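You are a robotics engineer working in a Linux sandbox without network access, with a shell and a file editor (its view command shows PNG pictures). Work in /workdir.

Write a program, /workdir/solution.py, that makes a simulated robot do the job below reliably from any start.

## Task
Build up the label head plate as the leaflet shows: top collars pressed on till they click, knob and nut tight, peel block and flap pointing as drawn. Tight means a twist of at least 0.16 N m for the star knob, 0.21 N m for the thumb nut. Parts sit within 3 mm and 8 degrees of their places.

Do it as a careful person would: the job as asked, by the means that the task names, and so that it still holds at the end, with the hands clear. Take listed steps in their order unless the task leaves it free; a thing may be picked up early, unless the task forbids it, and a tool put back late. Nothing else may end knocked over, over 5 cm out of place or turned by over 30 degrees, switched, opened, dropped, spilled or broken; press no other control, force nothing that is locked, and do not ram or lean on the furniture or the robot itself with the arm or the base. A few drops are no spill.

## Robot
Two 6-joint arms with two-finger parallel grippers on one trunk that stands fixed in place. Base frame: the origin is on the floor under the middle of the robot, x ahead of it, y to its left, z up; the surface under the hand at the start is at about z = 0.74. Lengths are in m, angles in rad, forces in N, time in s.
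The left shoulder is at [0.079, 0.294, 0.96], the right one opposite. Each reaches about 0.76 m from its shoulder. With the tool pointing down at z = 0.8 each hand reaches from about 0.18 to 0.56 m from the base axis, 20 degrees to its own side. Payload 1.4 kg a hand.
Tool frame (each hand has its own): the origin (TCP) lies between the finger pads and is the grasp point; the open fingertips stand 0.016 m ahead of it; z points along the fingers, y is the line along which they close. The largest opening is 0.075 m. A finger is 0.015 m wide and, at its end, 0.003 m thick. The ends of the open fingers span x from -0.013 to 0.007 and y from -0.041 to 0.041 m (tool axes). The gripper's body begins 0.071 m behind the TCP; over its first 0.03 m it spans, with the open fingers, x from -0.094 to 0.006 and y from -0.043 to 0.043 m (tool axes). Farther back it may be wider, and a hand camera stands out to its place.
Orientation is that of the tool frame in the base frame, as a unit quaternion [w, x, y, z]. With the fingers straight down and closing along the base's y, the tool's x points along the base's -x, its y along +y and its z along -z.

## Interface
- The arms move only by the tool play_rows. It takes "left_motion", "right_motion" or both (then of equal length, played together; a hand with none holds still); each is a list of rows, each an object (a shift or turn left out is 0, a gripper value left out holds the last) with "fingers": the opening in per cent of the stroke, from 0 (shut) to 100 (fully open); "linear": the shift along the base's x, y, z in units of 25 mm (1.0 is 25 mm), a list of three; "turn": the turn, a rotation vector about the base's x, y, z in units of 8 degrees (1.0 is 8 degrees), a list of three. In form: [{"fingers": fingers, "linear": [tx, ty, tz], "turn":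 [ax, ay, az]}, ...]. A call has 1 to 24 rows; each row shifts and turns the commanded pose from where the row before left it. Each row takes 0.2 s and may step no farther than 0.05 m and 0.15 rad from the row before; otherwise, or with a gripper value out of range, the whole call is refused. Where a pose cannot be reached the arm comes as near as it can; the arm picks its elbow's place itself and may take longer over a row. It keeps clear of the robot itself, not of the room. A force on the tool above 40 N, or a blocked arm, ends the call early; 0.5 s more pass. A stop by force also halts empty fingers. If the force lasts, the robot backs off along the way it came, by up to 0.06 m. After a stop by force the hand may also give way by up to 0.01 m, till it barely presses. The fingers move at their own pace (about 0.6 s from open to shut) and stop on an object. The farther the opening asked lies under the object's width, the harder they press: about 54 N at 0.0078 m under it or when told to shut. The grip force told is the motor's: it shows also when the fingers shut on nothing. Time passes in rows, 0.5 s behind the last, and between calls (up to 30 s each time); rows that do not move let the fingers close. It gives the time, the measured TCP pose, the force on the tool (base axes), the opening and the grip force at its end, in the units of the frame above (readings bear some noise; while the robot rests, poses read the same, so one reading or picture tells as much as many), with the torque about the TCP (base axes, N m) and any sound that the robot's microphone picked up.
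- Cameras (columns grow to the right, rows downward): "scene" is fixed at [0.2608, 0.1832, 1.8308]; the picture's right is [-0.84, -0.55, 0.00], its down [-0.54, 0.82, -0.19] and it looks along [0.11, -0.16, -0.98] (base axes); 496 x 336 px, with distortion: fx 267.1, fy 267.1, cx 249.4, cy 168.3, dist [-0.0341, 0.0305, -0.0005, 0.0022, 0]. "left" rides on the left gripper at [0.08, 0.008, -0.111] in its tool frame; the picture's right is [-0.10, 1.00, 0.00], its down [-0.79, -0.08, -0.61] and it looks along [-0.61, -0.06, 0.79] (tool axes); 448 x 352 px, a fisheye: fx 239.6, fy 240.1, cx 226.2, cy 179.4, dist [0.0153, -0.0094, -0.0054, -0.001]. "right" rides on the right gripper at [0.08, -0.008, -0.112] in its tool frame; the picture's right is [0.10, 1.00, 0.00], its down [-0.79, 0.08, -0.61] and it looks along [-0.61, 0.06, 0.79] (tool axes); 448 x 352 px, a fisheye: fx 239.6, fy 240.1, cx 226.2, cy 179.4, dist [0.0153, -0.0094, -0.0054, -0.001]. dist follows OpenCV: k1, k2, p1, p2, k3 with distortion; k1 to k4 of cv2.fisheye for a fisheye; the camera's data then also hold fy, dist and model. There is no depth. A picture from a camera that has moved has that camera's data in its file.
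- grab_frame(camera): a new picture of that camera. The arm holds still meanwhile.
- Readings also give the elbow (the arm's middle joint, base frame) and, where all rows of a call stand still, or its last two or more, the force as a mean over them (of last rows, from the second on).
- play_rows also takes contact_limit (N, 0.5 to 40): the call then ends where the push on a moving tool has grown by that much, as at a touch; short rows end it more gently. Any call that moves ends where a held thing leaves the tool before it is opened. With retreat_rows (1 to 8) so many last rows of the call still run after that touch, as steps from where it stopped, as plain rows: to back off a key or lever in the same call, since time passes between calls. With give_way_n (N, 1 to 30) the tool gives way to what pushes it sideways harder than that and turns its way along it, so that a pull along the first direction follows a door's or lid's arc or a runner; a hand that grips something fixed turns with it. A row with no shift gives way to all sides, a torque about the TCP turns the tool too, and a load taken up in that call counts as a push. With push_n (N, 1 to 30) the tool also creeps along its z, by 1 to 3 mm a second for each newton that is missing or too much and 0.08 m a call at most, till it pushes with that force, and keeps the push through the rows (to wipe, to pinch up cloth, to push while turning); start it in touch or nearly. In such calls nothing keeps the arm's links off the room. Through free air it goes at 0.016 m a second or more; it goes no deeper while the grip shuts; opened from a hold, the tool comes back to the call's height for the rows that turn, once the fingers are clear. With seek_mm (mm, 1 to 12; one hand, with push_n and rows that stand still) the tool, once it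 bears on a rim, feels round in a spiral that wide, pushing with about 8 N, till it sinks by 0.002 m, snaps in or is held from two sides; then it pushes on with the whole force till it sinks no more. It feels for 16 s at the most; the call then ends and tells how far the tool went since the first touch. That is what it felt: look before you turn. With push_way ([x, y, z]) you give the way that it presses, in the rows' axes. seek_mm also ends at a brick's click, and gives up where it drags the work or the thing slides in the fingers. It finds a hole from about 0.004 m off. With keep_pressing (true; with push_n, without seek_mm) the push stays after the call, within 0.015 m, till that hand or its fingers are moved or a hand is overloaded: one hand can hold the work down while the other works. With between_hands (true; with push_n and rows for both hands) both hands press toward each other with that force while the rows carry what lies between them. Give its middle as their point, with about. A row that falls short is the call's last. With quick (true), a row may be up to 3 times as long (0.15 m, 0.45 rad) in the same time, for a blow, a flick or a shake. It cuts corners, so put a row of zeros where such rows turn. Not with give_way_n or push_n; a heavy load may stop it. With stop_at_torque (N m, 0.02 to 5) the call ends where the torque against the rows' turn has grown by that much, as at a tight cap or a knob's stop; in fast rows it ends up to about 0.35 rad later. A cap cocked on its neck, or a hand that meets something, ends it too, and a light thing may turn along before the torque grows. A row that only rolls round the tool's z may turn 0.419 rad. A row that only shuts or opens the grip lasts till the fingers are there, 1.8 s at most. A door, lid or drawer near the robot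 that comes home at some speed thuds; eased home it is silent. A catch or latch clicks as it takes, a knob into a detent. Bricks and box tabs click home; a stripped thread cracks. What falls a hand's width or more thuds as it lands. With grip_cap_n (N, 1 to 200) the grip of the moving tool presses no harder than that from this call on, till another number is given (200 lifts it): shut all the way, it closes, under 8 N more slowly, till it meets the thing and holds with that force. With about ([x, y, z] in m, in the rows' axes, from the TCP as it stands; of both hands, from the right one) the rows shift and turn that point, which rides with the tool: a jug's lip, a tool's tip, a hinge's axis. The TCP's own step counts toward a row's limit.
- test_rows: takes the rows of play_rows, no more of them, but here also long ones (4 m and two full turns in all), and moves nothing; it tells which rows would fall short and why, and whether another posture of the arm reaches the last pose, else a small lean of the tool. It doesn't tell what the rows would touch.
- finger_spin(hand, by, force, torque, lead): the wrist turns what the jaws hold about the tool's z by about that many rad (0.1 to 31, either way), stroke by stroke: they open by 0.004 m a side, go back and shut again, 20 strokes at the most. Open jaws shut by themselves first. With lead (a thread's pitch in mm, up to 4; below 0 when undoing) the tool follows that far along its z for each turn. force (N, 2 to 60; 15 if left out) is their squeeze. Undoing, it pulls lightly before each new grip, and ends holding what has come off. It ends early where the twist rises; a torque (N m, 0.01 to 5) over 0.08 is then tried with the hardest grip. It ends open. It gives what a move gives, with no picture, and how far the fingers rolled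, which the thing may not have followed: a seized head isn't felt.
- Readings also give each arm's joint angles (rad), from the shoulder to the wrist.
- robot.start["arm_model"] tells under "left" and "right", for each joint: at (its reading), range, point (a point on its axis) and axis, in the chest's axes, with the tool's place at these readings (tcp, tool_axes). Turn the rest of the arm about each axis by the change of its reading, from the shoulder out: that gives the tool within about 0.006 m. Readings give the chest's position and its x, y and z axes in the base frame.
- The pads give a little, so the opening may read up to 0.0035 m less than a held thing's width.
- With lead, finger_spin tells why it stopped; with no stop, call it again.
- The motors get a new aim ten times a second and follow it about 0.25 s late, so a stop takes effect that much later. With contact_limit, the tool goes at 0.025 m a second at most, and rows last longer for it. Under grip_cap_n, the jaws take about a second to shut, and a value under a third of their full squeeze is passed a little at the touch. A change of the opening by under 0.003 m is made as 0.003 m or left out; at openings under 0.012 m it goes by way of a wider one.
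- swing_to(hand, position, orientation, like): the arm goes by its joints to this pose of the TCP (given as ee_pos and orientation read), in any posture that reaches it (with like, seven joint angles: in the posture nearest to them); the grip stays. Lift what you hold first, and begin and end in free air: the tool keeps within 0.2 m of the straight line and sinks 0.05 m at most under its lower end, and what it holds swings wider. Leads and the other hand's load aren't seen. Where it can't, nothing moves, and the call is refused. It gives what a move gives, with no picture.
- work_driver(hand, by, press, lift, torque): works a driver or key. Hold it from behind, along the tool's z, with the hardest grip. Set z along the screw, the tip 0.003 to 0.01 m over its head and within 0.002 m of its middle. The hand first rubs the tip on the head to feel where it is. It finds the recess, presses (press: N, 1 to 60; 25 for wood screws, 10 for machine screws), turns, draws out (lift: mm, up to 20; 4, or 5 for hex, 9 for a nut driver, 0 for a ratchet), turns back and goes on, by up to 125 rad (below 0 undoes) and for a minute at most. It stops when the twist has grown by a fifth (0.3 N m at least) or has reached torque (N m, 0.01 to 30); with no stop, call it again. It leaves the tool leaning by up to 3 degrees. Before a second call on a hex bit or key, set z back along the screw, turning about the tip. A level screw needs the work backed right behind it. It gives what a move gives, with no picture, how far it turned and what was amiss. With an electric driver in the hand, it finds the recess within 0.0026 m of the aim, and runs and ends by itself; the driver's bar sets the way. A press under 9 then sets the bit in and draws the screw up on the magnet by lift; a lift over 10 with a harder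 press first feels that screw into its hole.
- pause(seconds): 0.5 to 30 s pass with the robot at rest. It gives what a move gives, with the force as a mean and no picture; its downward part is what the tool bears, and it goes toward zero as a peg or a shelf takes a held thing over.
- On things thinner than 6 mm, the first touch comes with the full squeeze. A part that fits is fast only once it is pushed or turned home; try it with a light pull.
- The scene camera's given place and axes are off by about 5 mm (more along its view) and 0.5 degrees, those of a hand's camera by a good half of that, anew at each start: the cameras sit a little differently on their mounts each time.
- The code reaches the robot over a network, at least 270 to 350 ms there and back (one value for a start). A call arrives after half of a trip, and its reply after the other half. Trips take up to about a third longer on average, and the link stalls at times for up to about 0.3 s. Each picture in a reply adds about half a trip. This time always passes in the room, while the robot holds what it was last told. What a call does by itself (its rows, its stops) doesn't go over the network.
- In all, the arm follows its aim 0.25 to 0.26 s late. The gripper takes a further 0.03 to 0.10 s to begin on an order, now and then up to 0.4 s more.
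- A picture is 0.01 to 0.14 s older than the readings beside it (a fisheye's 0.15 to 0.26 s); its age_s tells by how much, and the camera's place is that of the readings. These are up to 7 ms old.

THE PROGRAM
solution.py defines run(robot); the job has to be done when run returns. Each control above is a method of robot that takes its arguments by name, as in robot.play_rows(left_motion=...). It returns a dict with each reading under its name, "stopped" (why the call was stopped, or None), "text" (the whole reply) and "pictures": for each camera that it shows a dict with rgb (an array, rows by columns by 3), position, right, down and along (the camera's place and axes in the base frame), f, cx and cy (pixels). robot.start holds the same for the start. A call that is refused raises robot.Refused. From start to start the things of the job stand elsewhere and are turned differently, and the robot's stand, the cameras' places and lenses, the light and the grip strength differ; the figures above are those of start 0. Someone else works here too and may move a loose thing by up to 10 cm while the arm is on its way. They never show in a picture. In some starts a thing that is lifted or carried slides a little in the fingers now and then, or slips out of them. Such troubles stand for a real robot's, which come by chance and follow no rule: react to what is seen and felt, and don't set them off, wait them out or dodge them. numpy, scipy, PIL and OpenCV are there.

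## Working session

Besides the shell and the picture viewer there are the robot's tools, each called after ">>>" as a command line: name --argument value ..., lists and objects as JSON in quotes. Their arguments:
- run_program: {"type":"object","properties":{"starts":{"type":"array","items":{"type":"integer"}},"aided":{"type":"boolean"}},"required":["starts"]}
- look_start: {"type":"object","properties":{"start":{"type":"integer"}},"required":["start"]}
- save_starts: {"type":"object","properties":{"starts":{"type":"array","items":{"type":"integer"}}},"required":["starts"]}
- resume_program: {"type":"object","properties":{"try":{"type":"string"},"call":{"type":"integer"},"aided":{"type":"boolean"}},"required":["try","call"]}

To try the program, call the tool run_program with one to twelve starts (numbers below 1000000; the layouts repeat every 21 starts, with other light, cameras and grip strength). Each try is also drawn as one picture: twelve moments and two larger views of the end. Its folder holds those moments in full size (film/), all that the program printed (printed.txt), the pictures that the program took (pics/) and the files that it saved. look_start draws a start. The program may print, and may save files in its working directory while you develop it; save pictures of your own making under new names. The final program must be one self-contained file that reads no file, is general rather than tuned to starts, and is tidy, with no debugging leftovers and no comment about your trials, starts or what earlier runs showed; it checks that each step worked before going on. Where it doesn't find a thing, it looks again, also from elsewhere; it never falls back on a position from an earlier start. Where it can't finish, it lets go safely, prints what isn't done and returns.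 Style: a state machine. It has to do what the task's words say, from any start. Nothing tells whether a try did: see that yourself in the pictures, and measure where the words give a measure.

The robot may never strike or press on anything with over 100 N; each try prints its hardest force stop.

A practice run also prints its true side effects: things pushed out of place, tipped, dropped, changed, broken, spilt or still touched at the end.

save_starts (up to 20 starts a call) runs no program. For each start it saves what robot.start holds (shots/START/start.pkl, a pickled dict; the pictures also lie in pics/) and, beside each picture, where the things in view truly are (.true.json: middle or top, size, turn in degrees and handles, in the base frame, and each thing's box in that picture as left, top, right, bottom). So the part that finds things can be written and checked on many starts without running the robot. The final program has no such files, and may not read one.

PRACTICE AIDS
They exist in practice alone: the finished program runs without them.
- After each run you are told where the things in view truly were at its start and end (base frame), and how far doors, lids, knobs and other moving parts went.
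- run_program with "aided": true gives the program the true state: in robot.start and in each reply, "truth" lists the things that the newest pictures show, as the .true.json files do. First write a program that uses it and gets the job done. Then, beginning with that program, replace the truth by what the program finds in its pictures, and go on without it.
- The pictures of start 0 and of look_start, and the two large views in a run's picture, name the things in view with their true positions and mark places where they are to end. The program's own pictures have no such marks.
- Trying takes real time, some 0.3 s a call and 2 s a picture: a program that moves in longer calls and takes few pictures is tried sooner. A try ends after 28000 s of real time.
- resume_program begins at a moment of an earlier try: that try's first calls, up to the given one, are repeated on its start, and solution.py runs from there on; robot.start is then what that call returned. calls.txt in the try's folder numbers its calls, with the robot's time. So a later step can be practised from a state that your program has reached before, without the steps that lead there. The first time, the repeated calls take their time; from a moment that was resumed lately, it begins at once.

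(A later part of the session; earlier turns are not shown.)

```bash
cd /workdir && cat src/40_vision.py
```

```text
# ----------------------------------------------------------------------------------------------
# Vision: fitting a shape's edges to a hand camera's picture
# ----------------------------------------------------------------------------------------------

FIT_FLOOR = np.diag(np.square(spread(0.15, 0.3, 0.05, 0.05)))
VIEW_DOUBT = np.diag(np.square(spread(0.8, 0.8, 1, 1)))
SIZE_DOUBT = 0.07
PATCH = np.array([[0, 0, 0], [2, 0, 0], [-2, 0, 0], [0, 2, 0], [0, -2, 0]]) * MM
PLATE_CONTRAST = np.array([-0.6, 1.35, -0.4])


def camera_pose(picture):
    axes = np.column_stack([picture["right"], picture["down"], picture["along"]])
    return Pose(Rotation.from_matrix(axes).as_matrix(), picture["position"])


def is_table(colours):
    return (colours @ [-1.0, 2.0, -1.0] > 0.055 * (colours.sum(axis=-1) + 20)) & (colours[..., 1] > colours[..., 0])


class View:
    """One fisheye picture. Points are given in the camera's frame."""

    def __init__(self, arm, picture):
        self.arm = arm
        self.image = np.asarray(picture["rgb"], np.float32)
        self.focal = np.array([picture["f"], picture["fy"]])
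        self.centre = np.array([picture["cx"], picture["cy"]])
        self.warp = np.r_[1.0, picture["dist"]][::-1]
        self.joints, self.gap = arm.joints, arm.gap
        colours = cv2.blur(self.image, (5, 5))[::4, ::4].reshape(-1, 3)
        self.table_colour = np.median(colours[is_table(colours)] if is_table(colours).any() else colours, axis=0)

    @property
    def camera(self):
        """Where the picture was taken, by all that is known now."""
        return self.arm.pose_at(self.joints) @ self.arm.mount.value

    def project(self, points):
        off_axis = np.maximum(np.hypot(points[..., 0], points[..., 1]), 1e-9)
        angle = np.minimum(np.arctan2(off_axis, points[..., 2]), 1.3)
        scale = angle * np.polyval(self.warp, angle ** 2) / off_axis
        return points[..., :2] * scale[..., None] * self.focal + self.centre

    def sample(self, pixels):
        grid = pixels.astype(np.float32).reshape(len(pixels), -1, 2)
        colours = cv2.remap(self.image, grid, None, cv2.INTER_LINEAR, borderMode=cv2.BORDER_REPLICATE)
        return colours.reshape(*pixels.shape[:-1], 3)

    def colour_miss(self, colours, shape):
        """How unlike the shape's colour the colours are; up to 1 counts as alike."""
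        red, green, blue = np.moveaxis(np.log((colours + 5) / (self.table_colour + 5)), -1, 0)
        seen = np.stack([(red + green + blue) / 3, (red - blue) / 2, (2 * green - red - blue) / 4], axis=-1)
        leeway = [0.6, 0.1 + 0.3 * abs(shape.colour[1]), 0.08]
        return np.linalg.norm((seen - shape.colour) / leeway, axis=-1)

    def framed(self, pixels, border=4):
        size = np.array(self.image.shape[1::-1])
        inside = ((pixels > border) & (pixels < size - 1 - border)).all(axis=-1)
        return inside & (np.linalg.norm((pixels - self.centre) / self.focal, axis=-1) < 1.0)

    def shows(self, points, things=(), margin=1.5 * MM):
        """Whether each point is in the picture, with neither the hand nor the things before it."""
        shown = self.framed(self.project(points))
        solids = hand_solids(self.arm.mount.value.inverse(), self.gap)
        to_camera = self.camera.inverse()
        solids += [(solid, pose) for thing in things for pose in [to_camera @ thing.pose]
                   for solid in thing.shape.solids]
        for solid, pose in solids:
            shown &= ~solid.hides(pose.local(np.zeros(3)), pose.local(points), margin)
        return shown

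    def find_edges(self, pixels, normals, soft, reach, contrast):
        """How far along its normal the likeliest edge lies from each pixel, and how strong it is.

        A soft edge may show as a step or as a line."""
        steps = np.arange(-reach - 3, reach + 3.1, 0.5)
        sideways = normals[:, None, None, ::-1] * [1, -1] * np.array([-1.0, 0.0, 1.0])[:, None]
        lines = pixels[:, None, None] + normals[:, None, None] * steps[:, None, None] + sideways
        colours = self.sample(lines).mean(axis=2)
        change = 2 * gaussian_filter1d(colours, 1.5, axis=1, order=1)
        strength = np.linalg.norm(change, axis=2) / math.sqrt(3) if contrast is None else change @ contrast
        if soft.any():
            slope, curve = (gaussian_filter1d(colours[soft], 2.0, axis=1, order=k, truncate=6) for k in (1, 2))
            strength[soft] = 2 * np.sqrt((slope ** 2 + (1.6 * curve) ** 2).mean(axis=2))
        before, middle, after = strength[:, 5:-7], strength[:, 6:-6], strength[:, 7:-5]
        peaks = np.where((middle >= before) & (middle > after), np.maximum(middle, 0), 0)
        best = np.arange(len(pixels)), (np.sqrt(peaks) / (1 + (steps[6:-6] / reach) ** 2)).argmax(axis=1)
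        bend = np.minimum(before[best] - 2 * middle[best] + after[best], -1e-6)
        return steps[6:-6][best[1]] + np.clip(0.25 * (before[best] - after[best]) / bend, -0.5, 0.5), peaks[best]


class Fit:
    """The pose of a shape in the camera's frame that suits both the picture and a prior guess."""

    def __init__(self, view, shape, guess, covariance, reaches, others=(), may_lean=False):
        self.view, self.shape, self.pose = view, shape, guess
        self.turns = np.eye(3) if may_lean or shape is PLATE else np.outer(*[view.camera.R[2]] * 2)
        self.information, self.slope = np.zeros((6, 6)), np.zeros(6)
        self.count, self.share, self.quality, self.surprise = 0, 0.0, 0.0, 0.0
        for reach in reaches:
            if not self._match(reach, others):
                self.quality = 0.0
                return
            for _ in range(3):
                self._weigh(0.12 * reach + 0.05)
                away = guess.twist_to(self.pose)
                goal = covariance @ np.linalg.solve(np.eye(6) + self.information @ covariance,
                                                    self.information @ away - self.slope)
                self.pose = guess.nudged(goal)
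        misses = self._weigh(0.4)
        away = guess.twist_to(self.pose)
        self.surprise = math.sqrt(away @ np.linalg.solve(covariance + self.doubt, away))
        self.quality = np.average(self.strong & (np.abs(misses) < 0.8 + 0.5 * self.soft), weights=1 - 0.6 * self.soft)

    def _match(self, reach, others):
        points, outward, tangents, soft = self.shape.edges(self.pose.local(np.zeros(3)))
        shown = self.view.shows(self.pose.apply(points), others)
        self.expected = shown.sum()
        if self.shape is PLATE and reach < 3 and shown.any():
            within, beyond = (self.view.sample(self.view.project(self.pose.apply(points + side * outward)[:, None] + PATCH))
                              .mean(axis=1) for side in (-7 * MM, 7 * MM))
            shown &= is_table(beyond) & (is_table(within) | ((beyond - within) @ PLATE_CONTRAST > 12))
        self.count, self.share = shown.sum(), shown.mean()
        if self.count < 12:
            return False
        self.points, self.soft = points[shown], soft[shown]
        pixels, beside, ahead = (self.view.project(self.pose.apply(self.points + offset * 0.1 * MM))
                                 for offset in (0, outward[shown], tangents[shown]))
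        self.normals = unit(ahead - pixels)[:, ::-1] * [1, -1]
        self.normals *= np.sign(((beside - pixels) * self.normals).sum(axis=1))[:, None]
        contrast = PLATE_CONTRAST if self.shape is PLATE else None
        offsets, strength = self.view.find_edges(pixels, self.normals, self.soft, reach, contrast)
        self.edges = pixels + self.normals * offsets[:, None]
        self.strong = (strength > 2.0) & self.view.framed(self.edges)
        self.trust = self.strong * strength / (strength + 4.0) * (1 - 0.6 * self.soft)
        return True

    def _weigh(self, scale):
        points = self.pose.apply(self.points)
        misses, *moved = (((self.view.project(points + shift) - self.edges) * self.normals).sum(axis=1)
                          for shift in (0, *np.eye(3) * 1e-5))
        gradient = (np.column_stack(moved) - misses[:, None]) / 1e-5
        rows = np.c_[gradient, np.cross(points - self.pose.p, gradient) @ self.turns]
        weights = self.trust / (scale ** 2 + misses ** 2)
        self.information, self.slope = rows.T @ (rows * weights[:, None]), rows.T @ (misses * weights)
        return misses

    @property
    def doubt(self):
        """The error that more edge points would not lessen, most of it in the distance told by size."""
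        depth = np.r_[self.pose.p * np.linalg.norm(self.pose.p), np.zeros(3)] * SIZE_DOUBT
        return FIT_FLOOR + np.outer(depth, depth) * (self.shape is not PLATE)

    @property
    def colour_miss(self):
        inner = self.pose.apply(0.75 * self.points + 0.25 * self.shape.middle)
        return self.view.colour_miss(np.median(self.view.sample(self.view.project(inner)), axis=0), self.shape)

    @property
    def good(self):
        if self.shape is PLATE:
            return self.quality > 0.86 and self.count > max(25, 0.35 * self.expected)
        return self.quality > 0.5 and self.colour_miss < 1

    @property
    def plausible(self):
        """Good enough for a part that is known to be near: shade or glare may have changed its colour."""
        return self.quality > 0.5 and self.colour_miss < 1.8

    def fuse_into(self, thing):
        arm = self.view.arm
        damping = np.linalg.inv(np.eye(6) + self.information @ self.doubt)
        thing.belief.fuse(lambda: arm.camera.inverse() @ thing.pose, thing.inputs | arm.camera_inputs,
                          self.pose, damping @ self.information, damping @ self.slope)


def fit_near(view, shape, guess, covariance, others=(), may_lean=False):
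    """Fits a shape near a pose in the camera's frame, searching as widely as that pose is unsure."""
    shift, turn = (math.sqrt(np.trace(block)) for block in (covariance[:3, :3], covariance[3:, 3:]))
    blur = (shift + turn * shape.radius / 2) / np.linalg.norm(guess.p) * view.focal[0]
    reaches = [reach for reach in (30, 20, 12, 7, 4) if reach < 2.5 * blur] + [2.5, 2]
    return Fit(view, shape, guess, covariance, reaches, others, may_lean)


def in_camera_axes(view, sigma, frame=None):
    """The covariance of a pose with these standard deviations along a frame's axes, or else the table's."""
    axes = np.kron(np.eye(2), view.camera.R.T @ (frame.pose.R if frame else np.eye(3)))
    return axes @ np.diag(np.square(sigma)) @ axes.T


def fit_thing(view, thing, others=(), slack=np.zeros(6)):
    """Fits a thing where it is believed to be, or as far from there as the slack allows."""
    def relative():
        return view.arm.camera.inverse() @ thing.pose

    covariance = thing.belief.uncertainty(relative, thing.inputs | view.arm.camera_inputs)
    covariance += in_camera_axes(view, slack, thing.parent)
    return fit_near(view, thing.shape, relative(), covariance, others, slack[4] > 0 or thing.pose.lean > TIPPED)


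class Overhead:
    """A picture's edges, redrawn on a level plane and sorted by their direction."""

    DIRECTIONS = 16

    def __init__(self, view, height, pitch, half, contrast=None):
        self.view, self.camera, self.height, self.pitch = view, view.camera, height, pitch
        self.size = 2 * round(half / pitch)
        self.corner = self.camera.p[:2] - half
        cells = np.moveaxis(np.mgrid[:self.size, :self.size], 0, -1)
        points = self.camera.local(self.points(cells.reshape(-1, 2)))
        self.image = cv2.GaussianBlur(view.sample(view.project(points).reshape(cells.shape)), (0, 0), 0.8)
        self.shown = view.shows(points, margin=3 * MM).reshape(self.size, self.size)
        slopes = np.stack(np.gradient(self.image, axis=(0, 1)), axis=-1) * 100 / view.table_colour.mean()
        self.edges = []
        for angle in np.arange(self.DIRECTIONS) * 2 * math.pi / self.DIRECTIONS:
            along, across = (slopes @ direction(angle + turn)[:2] for turn in (0, math.pi / 2))
            if contrast is None:
                strength = (np.linalg.norm(along, axis=-1) - np.linalg.norm(across, axis=-1)) / math.sqrt(3)
            else:
                strength = along @ contrast - np.abs(across @ contrast)
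            strength = np.maximum(cv2.dilate(strength.astype(np.float32), np.ones((3, 3))), 0) ** 2
            self.edges.append(np.where(self.shown, strength / (strength + 6), 0.2).astype(np.float32))

    def points(self, cells):
        return at_height(self.corner + cells * self.pitch, self.height)

    def match(self, shape, pose, reach):
        """How well the shape's edges agree with the picture when it is shifted by up to `reach` cells."""
        eye = self.camera.p
        points, outward, tangents, _ = shape.edges(pose.local(eye))
        chosen = np.linspace(0, len(points) - 1, min(len(points), 48)).astype(int)
        rays = [pose.apply(points[chosen] + offset * MM) - eye for offset in (0, outward[chosen], tangents[chosen])]
        cells, beside, ahead = (((eye + ray * (self.height - eye[2]) / ray[:, 2:])[:, :2] - self.corner) / self.pitch
                                for ray in rays)
        normals = (ahead - cells)[:, ::-1] * [1, -1]
        normals *= np.sign(((beside - cells) * normals).sum(axis=1))[:, None]
        kinds = np.round(np.arctan2(normals[:, 1], normals[:, 0]) / (2 * math.pi) * self.DIRECTIONS).astype(int)
        cells = np.round(cells).astype(int) - reach
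        side = 2 * reach + 1
        if cells.min() < 0 or cells.max() + side > self.size:
            return np.zeros((side, side))
        return sum(self.edges[kind][i:i + side, j:j + side] for kind, (i, j) in zip(kinds, cells)) / len(cells)

    def tiles(self, shape, side, centre, radius):
        """The middles of those squares around the centre in which the shape's colour shows."""
        alike = ((self.view.colour_miss(self.image, shape) < 1) & self.shown).astype(np.float32)
        share = cv2.blur(alike, (round(side / self.pitch),) * 2, borderType=cv2.BORDER_CONSTANT)
        grid = np.mgrid[-8:9, -8:9].reshape(2, -1).T * side
        middles = centre[:2] + grid[np.linalg.norm(grid, axis=1) < radius]
        cells = np.clip((middles - self.corner) / self.pitch, 0, self.size - 1).astype(int)
        return middles[share[cells[:, 0], cells[:, 1]] > 0.01]

    def guesses(self, shape, middles, side, count, attitudes=None):
        """The likeliest poses, with their scores, in the squares with these middles; upright ones by default."""
        if attitudes is None:
            attitudes = shape.level_attitudes(4 * self.pitch)
        reach, found = math.ceil(side / 2 / self.pitch), []
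        for middle, attitude in itertools.product(at_height(middles, TRAY_FLOOR), attitudes):
            pose = shape.lying(attitude, middle)
            scores = self.match(shape, pose, reach)
            shift = (np.array(np.unravel_index(scores.argmax(), scores.shape)) - reach) * self.pitch
            found.append((scores.max(), pose.shifted(np.r_[shift, 0])))
        best = []
        for score, pose in sorted(found, key=lambda item: -item[0]):
            if len(best) < count and all(np.linalg.norm(pose.p - other.p) > 6 * self.pitch
                                         or pose.R[:, 2] @ other.R[:, 2] < 0.85 for _, other in best):
                best.append((score, pose))
        return best


def digit_contrast(view, pose):
    """The contrast of the faintest post number that a plate at this pose would show."""
    patch = np.mgrid[-3:4, -3:4].reshape(2, -1).T * 2.0
    patches = [pose.apply(at_height((patch + digit) * MM, 0)) for digit in DIGITS]
    greys = [view.sample(view.project(points)).mean(axis=1) for points in patches if view.shows(points).all()]
    if len(greys) < 2:
        return 0.0
    return min(np.percentile(grey, 88) - np.percentile(grey, 10) for grey in greys) / view.table_colour.mean()


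def sight_plate(view, others=(), expected_yaw=None):
    """Finds the plate anywhere in a picture. Its numbers tell its ends apart, unless its yaw is expected."""
    overhead = Overhead(view, PLATE_TOP, 4 * MM, 0.6, PLATE_CONTRAST)
    camera, half_turn = view.camera, Pose.level(np.zeros(3), math.pi)
    covariance = in_camera_axes(view, spread(8, 2, 0.5, 3) if view.arm.calibrated else spread(8, 10, 3, 3))
    for _, guess in overhead.guesses(PLATE, camera.p[None], 0.5, 3):
        fit = fit_near(view, PLATE, camera.inverse() @ guess.raised(PLATE_TOP - guess.p[2]), covariance, others)
        if fit.quality < 0.88 or fit.share < 0.55 or fit.count < 0.7 * fit.expected:
            continue
        ways = [fit.pose, fit.pose @ half_turn]
        if expected_yaw is None:
            right = [digit_contrast(view, way) > 0.3 for way in ways]
        else:
            right = [abs(wrap((camera @ way).yaw - expected_yaw)) < 60 * DEG for way in ways]
        if sum(right) == 1:
            return fit_near(view, PLATE, ways[right.index(True)], covariance / 9, others)
    return None


def sight_parts(view, floor_at, centre, radius):
    """Fits of the upright parts around the centre; where several shapes suit one place, the best wins."""
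    overhead, camera, rated = Overhead(view, TRAY_FLOOR + 10 * MM, 1.25 * MM, 0.36), view.camera, []
    covariance = in_camera_axes(view, spread(2, 1.5, 0, 5))
    for shape in GRIPS:
        middles = overhead.tiles(shape, 0.06, centre, radius)
        for score, guess in overhead.guesses(shape, middles, 0.06, 8):
            guess = guess.raised(floor_at(view, shape, guess) - TRAY_FLOOR)
            if score > 0.55:
                fit = fit_near(view, shape, camera.inverse() @ guess, covariance)
                if fit.good and fit.share > 0.7 and fit.quality + score > 1.35:
                    rated.append((fit.quality + 0.5 * score - 0.3 * fit.colour_miss, fit))
    fits = []
    for _, fit in sorted(rated, key=lambda item: -item[0]):
        if not any(overlap(fit.shape, camera @ fit.pose, other.shape, camera @ other.pose) for other in fits):
            fits.append(fit)
    return fits


def suspects(view, floor_at, shape, centre, radius):
    """Rough poses at which the shape may lie around the centre, whichever way up."""
    overhead = Overhead(view, TRAY_FLOOR + 10 * MM, 1.25 * MM, 0.36)
    middles = overhead.tiles(shape, 0.09, centre, radius)
    for count, attitudes in ((10, shape.level_attitudes(5 * MM, True)), (30, shape.tipped_attitudes())):
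        for score, pose in overhead.guesses(shape, middles, 0.09, count, attitudes):
            ray = overhead.camera.p - pose.apply(shape.middle)
            if score > 0.42:
                yield pose.shifted(ray / ray[2] * (floor_at(view, shape, pose) - TRAY_FLOOR))


def fit_across(views, shape, pose, others):
    """Fits a shape to several pictures, free to lean unless it is level. Gives a rating of about 1, and the pose."""
    level = abs(pose.R[2, 2]) > 0.9999
    depth = np.r_[unit(pose.p - views[0].camera.p) * 12 * MM, np.zeros(3)]
    covariance = np.diag(np.square(spread(3, 3, 0.1 if level else 9, 6))) + np.outer(depth, depth)
    for _ in range(2):
        ratings = []
        for view in views:
            camera = view.camera
            axes = np.kron(np.eye(2), camera.R)
            fit = fit_near(view, shape, camera.inverse() @ pose, axes.T @ (covariance + VIEW_DOUBT) @ axes, others, not level)
            if fit.share > 0.45 and fit.count >= 12:
                ratings.append(fit.quality - 0.3 * max(0.0, fit.colour_miss - 0.7))
                if ratings[0] < 0.5:
                    return 0.0, pose
                information = axes @ np.linalg.solve(np.eye(6) + fit.information @ fit.doubt, fit.information) @ axes.T
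                pose = pose.nudged(covariance @ np.linalg.solve(covariance + VIEW_DOUBT, pose.twist_to(camera @ fit.pose)))
                covariance = np.linalg.inv(np.linalg.inv(covariance)
                                           + np.linalg.solve(np.eye(6) + information @ VIEW_DOUBT, information))
        if len(ratings) < min(2, len(views)):
            return 0.0, pose
        covariance = covariance + VIEW_DOUBT
    return np.mean(ratings) + 0.06 * level, pose


def overlap(shape, pose, other_shape, other_pose):
    """Whether two shapes, seen from above, claim the same place."""
    outline, other = pose.apply(shape.surface)[:, :2], other_pose.apply(other_shape.surface)[:, :2]
    hulls = [cv2.convexHull((points / MM).astype(np.float32)) for points in (outline, other)]
    return cv2.intersectConvexConvex(*hulls)[0] > 0.35 * min(map(cv2.contourArea, hulls))
```

```bash
cd /workdir && cat src/50_arm.py src/60_bench.py
```

```text
# ----------------------------------------------------------------------------------------------
# Arms: true poses in, rows out
# ----------------------------------------------------------------------------------------------

STROKE = 0.075
ROW_SHIFT, ROW_TURN = 0.025, 8 * DEG
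SETTLING_ROWS = 5
TRUNK_FRONT = 0.165
TRAVEL_HEIGHT = TABLE + 0.13
JOINT_STIFFNESS = np.array([80.0, 80.0, 80.0, 10.0, 10.0, 10.0])
JOINT_OFFSET = np.array([0.6, 0.8, 0.8, 3.0, 3.0, 3.0]) * DEG
JOINT_PLAY = np.array([0.13, 0.1, 0.12, 0.22, 0.16, 0.16]) * DEG


def eased(course, step=0.028):
    """Poses along course(0..1), one for each row, that start and end gently."""
    samples = [course(share) for share in np.linspace(0, 1, 9)]
    twists = np.array([a.twist_to(b) for a, b in zip(samples, samples[1:])])
    rows = 8 * max(np.linalg.norm(twists[:, :3], axis=1).max() / step,
                   np.linalg.norm(twists[:, 3:], axis=1).max() / 0.085)
    shares = np.linspace(0, 1, math.ceil(rows + min(1.0, 5 * rows) + 1e-6) + 1)[1:]
    return [course(share) for share in shares ** 2 * (3 - 2 * shares)]


def line(start, goal, step=0.028):
    twist = start.twist_to(goal)
    return eased(lambda share: start.nudged(twist * share), step)


class Arm:
    def __init__(self, robot, side, belief):
        self.robot, self.side, self.belief = robot, side, belief
        start = robot.start
        chest = Pose(np.array(start["chest axes"]).T, start["chest position"])
        self.chain = Chain(start["arm_model"][side], chest)
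        self.stand = belief.new(Pose.level(np.zeros(3)), spread(14, 6, 0.3, 0))
        self.offsets = belief.new(np.zeros(6), JOINT_OFFSET)
        self.play = belief.new(np.zeros(6), JOINT_PLAY)
        self.joints = self.chain.zero
        self.inward = -np.sign(self.chain.base[1])
        self.calibrated = self.parked = False
        self.sounds = []
        self._read(start)
        self.aim = self.reading
        self.nominal_mount = self.reading.inverse() @ camera_pose(start["pictures"][side])
        self.mount = belief.new(self.nominal_mount, spread(3, 3, 0.3, 0.3))
        self.inputs = {self.stand, self.offsets, self.play}
        self.camera_inputs = self.inputs | {self.mount}

    def _read(self, reply):
        w, x, y, z = reply[self.side + "_orientation"]
        self._take_reading(Pose(Rotation.from_quat([x, y, z, w]).as_matrix(), reply[self.side + "_ee_pos"]))
        self.gap, self.squeeze = reply[self.side + "_finger_gap"], reply[self.side + "_grasp_force"]
        self.moment = np.array(reply[self.side + "_moment"])
        self.sounds.append(reply.get("heard", ""))
        return reply

    def _take_reading(self, reading):
        joints, _ = self.chain.solve(reading)
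        kept = np.exp(-np.maximum(np.abs(joints - self.joints) / DEG - 0.15, 0.0) / 3)
        self.play.value = self.play.value * kept
        self.belief.fade(self.play, kept, JOINT_PLAY)
        self.reading, self.joints = reading, joints

    @property
    def pose(self):
        """Where the tool truly is."""
        return self.pose_at(self.joints)

    @property
    def camera(self):
        return self.pose @ self.mount.value

    @property
    def base(self):
        return self.stand.value.apply(self.chain.base) * [1, 1, 0]

    def azimuth(self, point):
        return bearing(point - self.base)

    def radius(self, points):
        return np.linalg.norm((points - self.base)[..., :2], axis=-1)

    def pose_at(self, joints):
        return self.stand.value @ self.chain.forward(joints + self.offsets.value + self.play.value)

    def joints_for(self, pose):
        return self.chain.solve(self.stand.value.inverse() @ pose)[0] - self.offsets.value - self.play.value

    def spare(self, pose):
        """How much farther the arm could stretch at this pose; below 0 if it cannot take it."""
        joints, stretch = self.chain.solve(self.stand.value.inverse() @ pose)
        joints -= self.offsets.value
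        if stretch < 0 or self.chain.room(joints) < 3 * DEG:
            return -1.0
        reading = self.chain.forward(joints)
        clear = (reading.apply(PALM.corners)[:, 0].min() > TRUNK_FRONT
                 and reading.apply(HAND_CAMERA.corners)[:, 0].min() > TRUNK_FRONT - 40 * MM)
        return min(stretch, self.chain.solve(reading)[1]) if clear else -1.0

    def reaches(self, pose):
        return self.spare(pose) > 10 * MM

    def straining(self, pose, force):
        """The pose to aim at so that the soft joints, held at `pose`, push with this force."""
        joints = self.joints_for(pose)
        tool, points, axes = self.chain.frames(joints + self.offsets.value)
        torques = (np.cross(tool.p - points, force) * axes).sum(axis=1)
        return self.pose_at(joints + torques / JOINT_STIFFNESS)

    def look(self):
        """A picture taken after the arm has come to rest."""
        for _ in range(4):
            before = self.reading
            picture = self.robot.grab_frame(camera=self.side)["pictures"][self.side]
            self._take_reading(camera_pose(picture) @ self.nominal_mount.inverse())
            if np.linalg.norm(self.reading.p - before.p) < 0.45 * MM:
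                break
        return View(self, picture)

    def call(self, control, **arguments):
        reply = self._read(getattr(self.robot, control)(**arguments))
        self.aim = self.reading
        return reply

    def play_twists(self, twists, gap=None, **options):
        rows = []
        for twist in twists:
            count = 1 + int(max(np.linalg.norm(twist[:3]) / 0.048, np.linalg.norm(twist[3:]) / 0.145))
            rows += [{"linear": (twist[:3] / count / ROW_SHIFT).tolist(),
                      "turn": (twist[3:] / count / ROW_TURN).tolist()} for _ in range(count)]
        if gap is not None:
            rows[0]["fingers"] = float(np.clip(100 * gap / STROKE, 0, 100))
        for first in range(0, len(rows), 24):
            reply = self.call("play_rows", **{self.side + "_motion": rows[first:first + 24]}, **options)
            if reply["stopped"]:
                break
        return reply

    def follow(self, poses, gap=None, heed=0.6, **options):
        """One row to each of the true poses. The next move makes up for the share `heed` of the miss."""
        aims = [self.aim] + [self.chain.forward(self.joints_for(pose)) for pose in poses]
        reply = self.play_twists([a.twist_to(b) for a, b in zip(aims, aims[1:])], gap, **options)
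        if not reply["stopped"]:
            self.aim = aims[-1].nudged(aims[-1].twist_to(self.reading) * heed)
        return reply

    @property
    def target(self):
        """The true pose from which the next rows start."""
        return self.pose_at(self.chain.solve(self.aim)[0])

    def arc(self, start, goal):
        """A way by the joints that never sinks under the straight one."""
        first, last = self.joints_for(start), self.joints_for(goal)

        def course(share):
            pose = self.pose_at(first + (last - first) * share)
            return pose.raised(max(0.0, start.p[2] + (goal.p[2] - start.p[2]) * share - pose.p[2]))

        return eased(course)

    def slide(self, goal, step=0.028, gap=None, **options):
        return self.follow(line(self.target, goal, step) + [goal] * SETTLING_ROWS, gap, **options)

    def travel(self, goal, gap=None, height=TRAVEL_HEIGHT):
        """Straight up to the given height of the tool, across, and down to the goal."""
        start = self.target
        lifted, above = (pose.raised(max(0.0, height - pose.p[2])) for pose in (start, goal))
        self.parked = False
        way = line(start, lifted) + self.arc(lifted, above) + line(above, goal)
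        return self.follow(way + [goal] * SETTLING_ROWS, gap)

    def park(self):
        if not self.parked:
            heading = -self.inward * 65 * DEG
            self.travel(Pose.tool(self.base + 0.28 * direction(heading) + UP * (TABLE + 0.21), heading))
            self.parked = True

    def relax(self):
        """Stops pushing: aims at where the tool is."""
        if np.linalg.norm(self.target.twist_to(self.pose) / [1, 1, 1, 6, 6, 6]) > 6 * MM:
            self.follow(line(self.target, self.pose, 0.02), heed=0.0)

    def set_gap(self, gap):
        return self.follow([self.target] * 2, gap, heed=0.0)


# ----------------------------------------------------------------------------------------------
# The bench: where everything is
# ----------------------------------------------------------------------------------------------

SWEET_RAY = np.array([0.0, -0.305, 0.952])
STRAY_RATING = 0.55
PLATE_SLACK, NUDGE = spread(8, 0, 0, 3), spread(3, 0.5, 0, 6)
SLIPS = [np.array([4 * MM, 0.3 * MM, 5 * MM, 0, 0, 0]), np.array([4 * MM, 0.3 * MM, 5 * MM, 0, 10 * DEG, 4 * DEG])]


class TableMap:
    """Where bare table has been seen."""

    PITCH, CORNER, CELLS = 5 * MM, np.array([0.05, -0.85]), (160, 340)

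    def __init__(self):
        self.bare = np.zeros(self.CELLS, bool)
        cells = np.moveaxis(np.indices(self.CELLS), 0, -1).reshape(-1, 2)
        self.points = at_height(self.CORNER + cells * self.PITCH, TABLE)

    def add(self, view):
        near = np.flatnonzero(np.linalg.norm((self.points - view.camera.p)[:, :2], axis=1) < 0.33)
        points = view.camera.local(self.points[near])
        self.bare.flat[near] |= view.shows(points, margin=4 * MM) & is_table(view.sample(view.project(points)))

    def under(self, plate):
        return (np.abs(plate.local(self.points)[:, :2]) < PLATE.corners.max(axis=0)[:2]).all(axis=1).reshape(self.CELLS)

    def clearances(self, plate):
        """Each cell's signed distance from the table's edge and from what stands there, but for the plate."""
        self.bare |= self.under(plate)
        taken = cv2.morphologyEx(np.uint8(~self.bare), cv2.MORPH_OPEN, np.ones((5, 5), np.uint8))
        outside, inside = (cv2.distanceTransform(cells, cv2.DIST_L2, 5) for cells in (1 - taken, taken))
        return (outside - inside) * self.PITCH

    def read(self, grid, points):
        cells = np.clip(np.round((points[..., :2] - self.CORNER) / self.PITCH), 0, np.subtract(self.CELLS, 1))
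        return grid[cells[..., 0].astype(int), cells[..., 1].astype(int)]


class Bench:
    def __init__(self, robot):
        self.belief = Belief()
        self.arms = [Arm(robot, side, self.belief) for side in ("right", "left")]
        self.plate = Thing(PLATE, self.belief)
        self.parts = [Thing(step.shape, self.belief) for step in LEAFLET]
        self.map = TableMap()

    def loose(self, shape=None):
        return [part for part in self.parts if part.found and not part.parent and shape in (None, part.shape)]

    @staticmethod
    def stands(part):
        """Whether a loose part is upright on the table, a tray or the plate."""
        return part.pose.lean < TIPPED and np.abs(part.pose.p[2] - [TABLE, TRAY_FLOOR, PLATE_TOP]).min() < 2 * MM

    def others(self, thing):
        """The things that may hide this one or be in the way near it."""
        return [other for other in (self.plate, *self.parts) if other.found and other is not thing
                and (PLATE in (thing.shape, other.shape) or np.linalg.norm(other.pose.p - thing.pose.p) < 0.16)]

    def use(self, arm):
        """Gives the arm the room to itself."""
        for other in self.arms:
            if other is not arm:
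                other.park()

    def viewpoint(self, arm, point, distance, roll, tilt):
        """A pose from which the camera sees the point well above the fingers, or as nearly so as it can."""
        heading, ray = arm.azimuth(point), arm.mount.value.R @ SWEET_RAY
        for short in np.arange(0.0, 0.3, 0.03):
            aim = point + direction(heading) * short * np.sign(0.42 - arm.radius(point))
            for lean in (tilt, *np.array([0, 10, -10, 20, 30]) * DEG):
                tool = Pose.tool(np.zeros(3), heading + roll, lean)
                tool = tool.shifted(aim - tool.apply(arm.mount.value.p + ray * distance))
                tool = tool.raised(max(0.0, TRAVEL_HEIGHT - tool.p[2]))
                if arm.reaches(tool):
                    return tool
        return None

    def look_at(self, arm, point, distance=0.3, roll=0.0, tilt=0.0):
        """Takes a picture of the point, if there is a viewpoint, and learns from the plate in it."""
        pose = self.viewpoint(arm, point, distance, roll, tilt)
        if pose is None:
            return None
        self.use(arm)
        arm.travel(pose, None if any(part.parent is arm for part in self.parts) else STROKE)
        return self.observe(arm, self.plate)

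    def observe(self, arm, *things):
        """Takes a picture and follows the given things in it. The plate is only sought if it is among them."""
        view = arm.look()
        view.seen = {self.plate: self.follow_plate(view, self.plate in things)}
        view.seen.update({thing: self.follow_part(view, thing) for thing in things if thing is not self.plate})
        return view

    def follow_plate(self, view, seek):
        """Whether the plate was seen; None if too little of it should show to tell."""
        plate, arm, others = self.plate, view.arm, self.others(self.plate)
        if plate.found and arm.calibrated:
            fit = fit_thing(view, plate, others)
            if fit.expected < 35:
                return None
            if fit.good and fit.surprise < 4.5:
                fit.fuse_into(plate)
                return True
            if not seek:
                return False
            fit = fit_thing(view, plate, others, PLATE_SLACK)
            if fit.good and fit.count > 55:
                plate.loosen(PLATE_SLACK)
                fit.fuse_into(plate)
                return True
        fit = sight_plate(view, [], plate.pose.yaw if plate.found else None)
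        if not fit:
            return False
        if arm.calibrated or not plate.found:
            seen = view.camera @ fit.pose
            plate.put(Pose.level([*seen.p[:2], PLATE_TOP], seen.yaw), spread(50, 0.5, 0.1, 20))
        fit.fuse_into(plate)
        arm.calibrated = True
        return True

    def follow_part(self, view, part):
        """Whether the part was seen where it is believed to be; None if too little of it should show."""
        others, held = self.others(part), isinstance(part.parent, Arm)
        fit, slack = fit_thing(view, part, others), np.zeros(6)
        if fit.share < 0.25 or fit.count < 12:
            return None
        for wider in SLIPS if held else [NUDGE]:
            if fit.quality < 0.8 or fit.surprise > 4:
                moved = fit_thing(view, part, others, wider)
                if moved.plausible and moved.quality > fit.quality + (0.15 if fit.surprise < 4 else -0.05):
                    fit, slack = moved, wider
        if fit.plausible:
            part.loosen(slack)
            fit.fuse_into(part)
        return fit.plausible

    def sits(self, view, part, step):
        """Whether the picture shows the part at the place of the step, all the way down."""
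        seated, others = part.variable.value, self.others(part)
        turns = np.arange(0, part.shape.period, 12 * DEG) if step.any_yaw and part.shape.period else [0.0]

        def fit_turned(turn):
            part.put(seated @ Pose.level(np.zeros(3), turn), spread(0.3, 4, 0, 4 * bool(part.shape.period)), self.plate)
            return fit_thing(view, part, others)

        fit = fit_turned(max(turns, key=lambda turn: fit_turned(turn).quality))
        shown = fit.plausible and fit.share > 0.4
        if shown:
            fit.fuse_into(part)
        miss = seated.twist_to(part.variable.value)
        part.put(Pose.level(seated.p, part.variable.value.yaw), np.zeros(6), self.plate)
        return shown and abs(miss[2]) < 3 * MM and (step.any_yaw or abs(miss[5]) < 8 * DEG)

    def on_plate(self, points):
        return PLATE.prisms[0].distance(self.plate.pose.local(points) * [1, 1, 0] - UP * MM) < 0

    def floor_at(self, view, shape, pose):
        """The height of what a part at this place lies on."""
        if self.on_plate(pose.apply(shape.middle)):
            return PLATE_TOP
        around = view.camera.local(at_height(pose.apply(1.4 * shape.surface[::3] - 0.4 * shape.middle), TRAY_FLOOR))
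        return TABLE if is_table(view.sample(view.project(around))).mean() > 0.4 else TRAY_FLOOR

    def take_stock(self, view, centre, radius):
        """Learns which loose parts stand around the centre, and forgets those that are gone."""
        self.map.add(view)
        camera = view.camera
        fits = [fit for fit in sight_parts(view, self.floor_at, centre, radius)
                if min(arm.radius((camera @ fit.pose).p) for arm in self.arms) < 0.68
                and not any(overlap(fit.shape, camera @ fit.pose, part.shape, part.pose)
                            for part in self.parts if part.found and (part.parent or not self.stands(part)))]
        for part in self.loose():
            if any(overlap(fit.shape, camera @ fit.pose, part.shape, part.pose) for fit in fits):
                part.found = False
            elif np.linalg.norm((part.pose.p - centre)[:2]) < radius:
                fit = fit_thing(view, part, self.others(part), spread(2, 1, 0, 3))
                part.found = fit.share < 0.7 or fit.plausible
        for fit in fits:
            seen = camera @ fit.pose
            spare = [part for part in self.parts if part.shape is fit.shape and not part.found]
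            if spare:
                floor = self.floor_at(view, fit.shape, seen)
                spare[0].put(Pose.level([*seen.p[:2], floor], seen.yaw),
                             spread(10, 0.4, 0.1, 10 if fit.shape.period else 0))
                if view.joints is view.arm.joints:
                    fit.fuse_into(spare[0])
                else:
                    spare[0].constrain(spare[0].pose, spread(3, 1, 1, 3))

    def strays(self, views, shape, centre, radius):
        """Ratings and poses, the best first, of what may be a part of this shape that is not accounted for."""
        known = [thing for thing in (self.plate, *self.parts) if thing.found]

        def unclaimed(pose):
            core = pose.apply(shape.middle + 0.5 * (shape.surface[::3] - shape.middle))
            inside = [solid.distance(thing.pose.local(core)) < 0 for thing in known for solid in thing.shape.solids]
            return np.any(inside, axis=0).mean() < 0.3

        rated = []
        for first in range(min(2, len(views))):
            for guess in filter(unclaimed, suspects(views[first], self.floor_at, shape, centre, radius)):
                near = [thing for thing in known if thing is self.plate or np.linalg.norm(thing.pose.p - guess.p) < 0.1]
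                rated.append(fit_across(views[first:] + views[:first], shape, guess, near))
        strays = []
        for rating, pose in rated:
            lift = (shape.underside(pose) - self.floor_at(views[0], shape, pose)) / MM
            rating -= np.interp(lift, [-12, -2, 3, 8, 55, 60], [0.5, 0, 0, 0.1, 0.1, 1])
            if rating > STRAY_RATING and unclaimed(pose):
                strays.append((rating, pose))
        return sorted(strays, key=lambda item: -item[0])

    def recover(self, shape, point, turn=0.0):
        """Looks from three sides for a missing part around the point, whichever way up it lies."""
        arm, known = min(self.arms, key=lambda arm: arm.radius(point)), len(self.loose(shape))
        views = [view for roll in (0, 65, -65) if (view := self.look_at(arm, point, 0.22, (roll + turn) * DEG))]
        part = next((part for part in self.parts if part.shape is shape and not part.found), None)
        for _, pose in self.strays(views, shape, point, 0.13)[:1] if part else []:
            if shape.reversible and pose.lean > math.pi / 2:
                pose = pose @ Pose(rotation([math.pi, 0, 0]), UP * shape.height)
            floor = self.floor_at(views[0], shape, pose)
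            if pose.lean < TIPPED and pose.p[2] < floor + 4 * MM:
                part.put(Pose.level([*pose.p[:2], floor], pose.yaw), spread(3, 0.4, 0.1, 3))
            else:
                part.put(pose if pose.lean > TIPPED else Pose.level(pose.p, pose.yaw), spread(2, 2, 3, 3))
        for view in views:
            if len(self.loose(shape)) <= known:
                self.take_stock(view, point, 0.2)
        return len(self.loose(shape)) > known

    def ground(self, point):
        """Points on the table, the plate and the trays around the point, but not where the fingers go."""
        away = np.linalg.norm((self.map.points - point)[:, :2], axis=1)
        near = (away > 55 * MM) & (away < 0.19)
        points, bare = self.map.points[near], self.map.clearances(self.plate.pose).ravel()[near] > 0
        return np.c_[points[:, :2], np.where(self.on_plate(points), PLATE_TOP, np.where(bare, TABLE, TRAY_RIM))]

    def obstacles(self, point, without=None):
        """Points on the things that rise above this point nearby."""
        things = [thing for thing in (self.plate, *self.parts)
                  if thing.found and thing is not without and not isinstance(thing.parent, Arm)]
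        points = np.vstack([thing.pose.apply(thing.shape.surface) for thing in things])
        return points[(np.linalg.norm((points - point)[:, :2], axis=1) < 0.17) & (points[:, 2] > point[2] + 2 * MM)]
```

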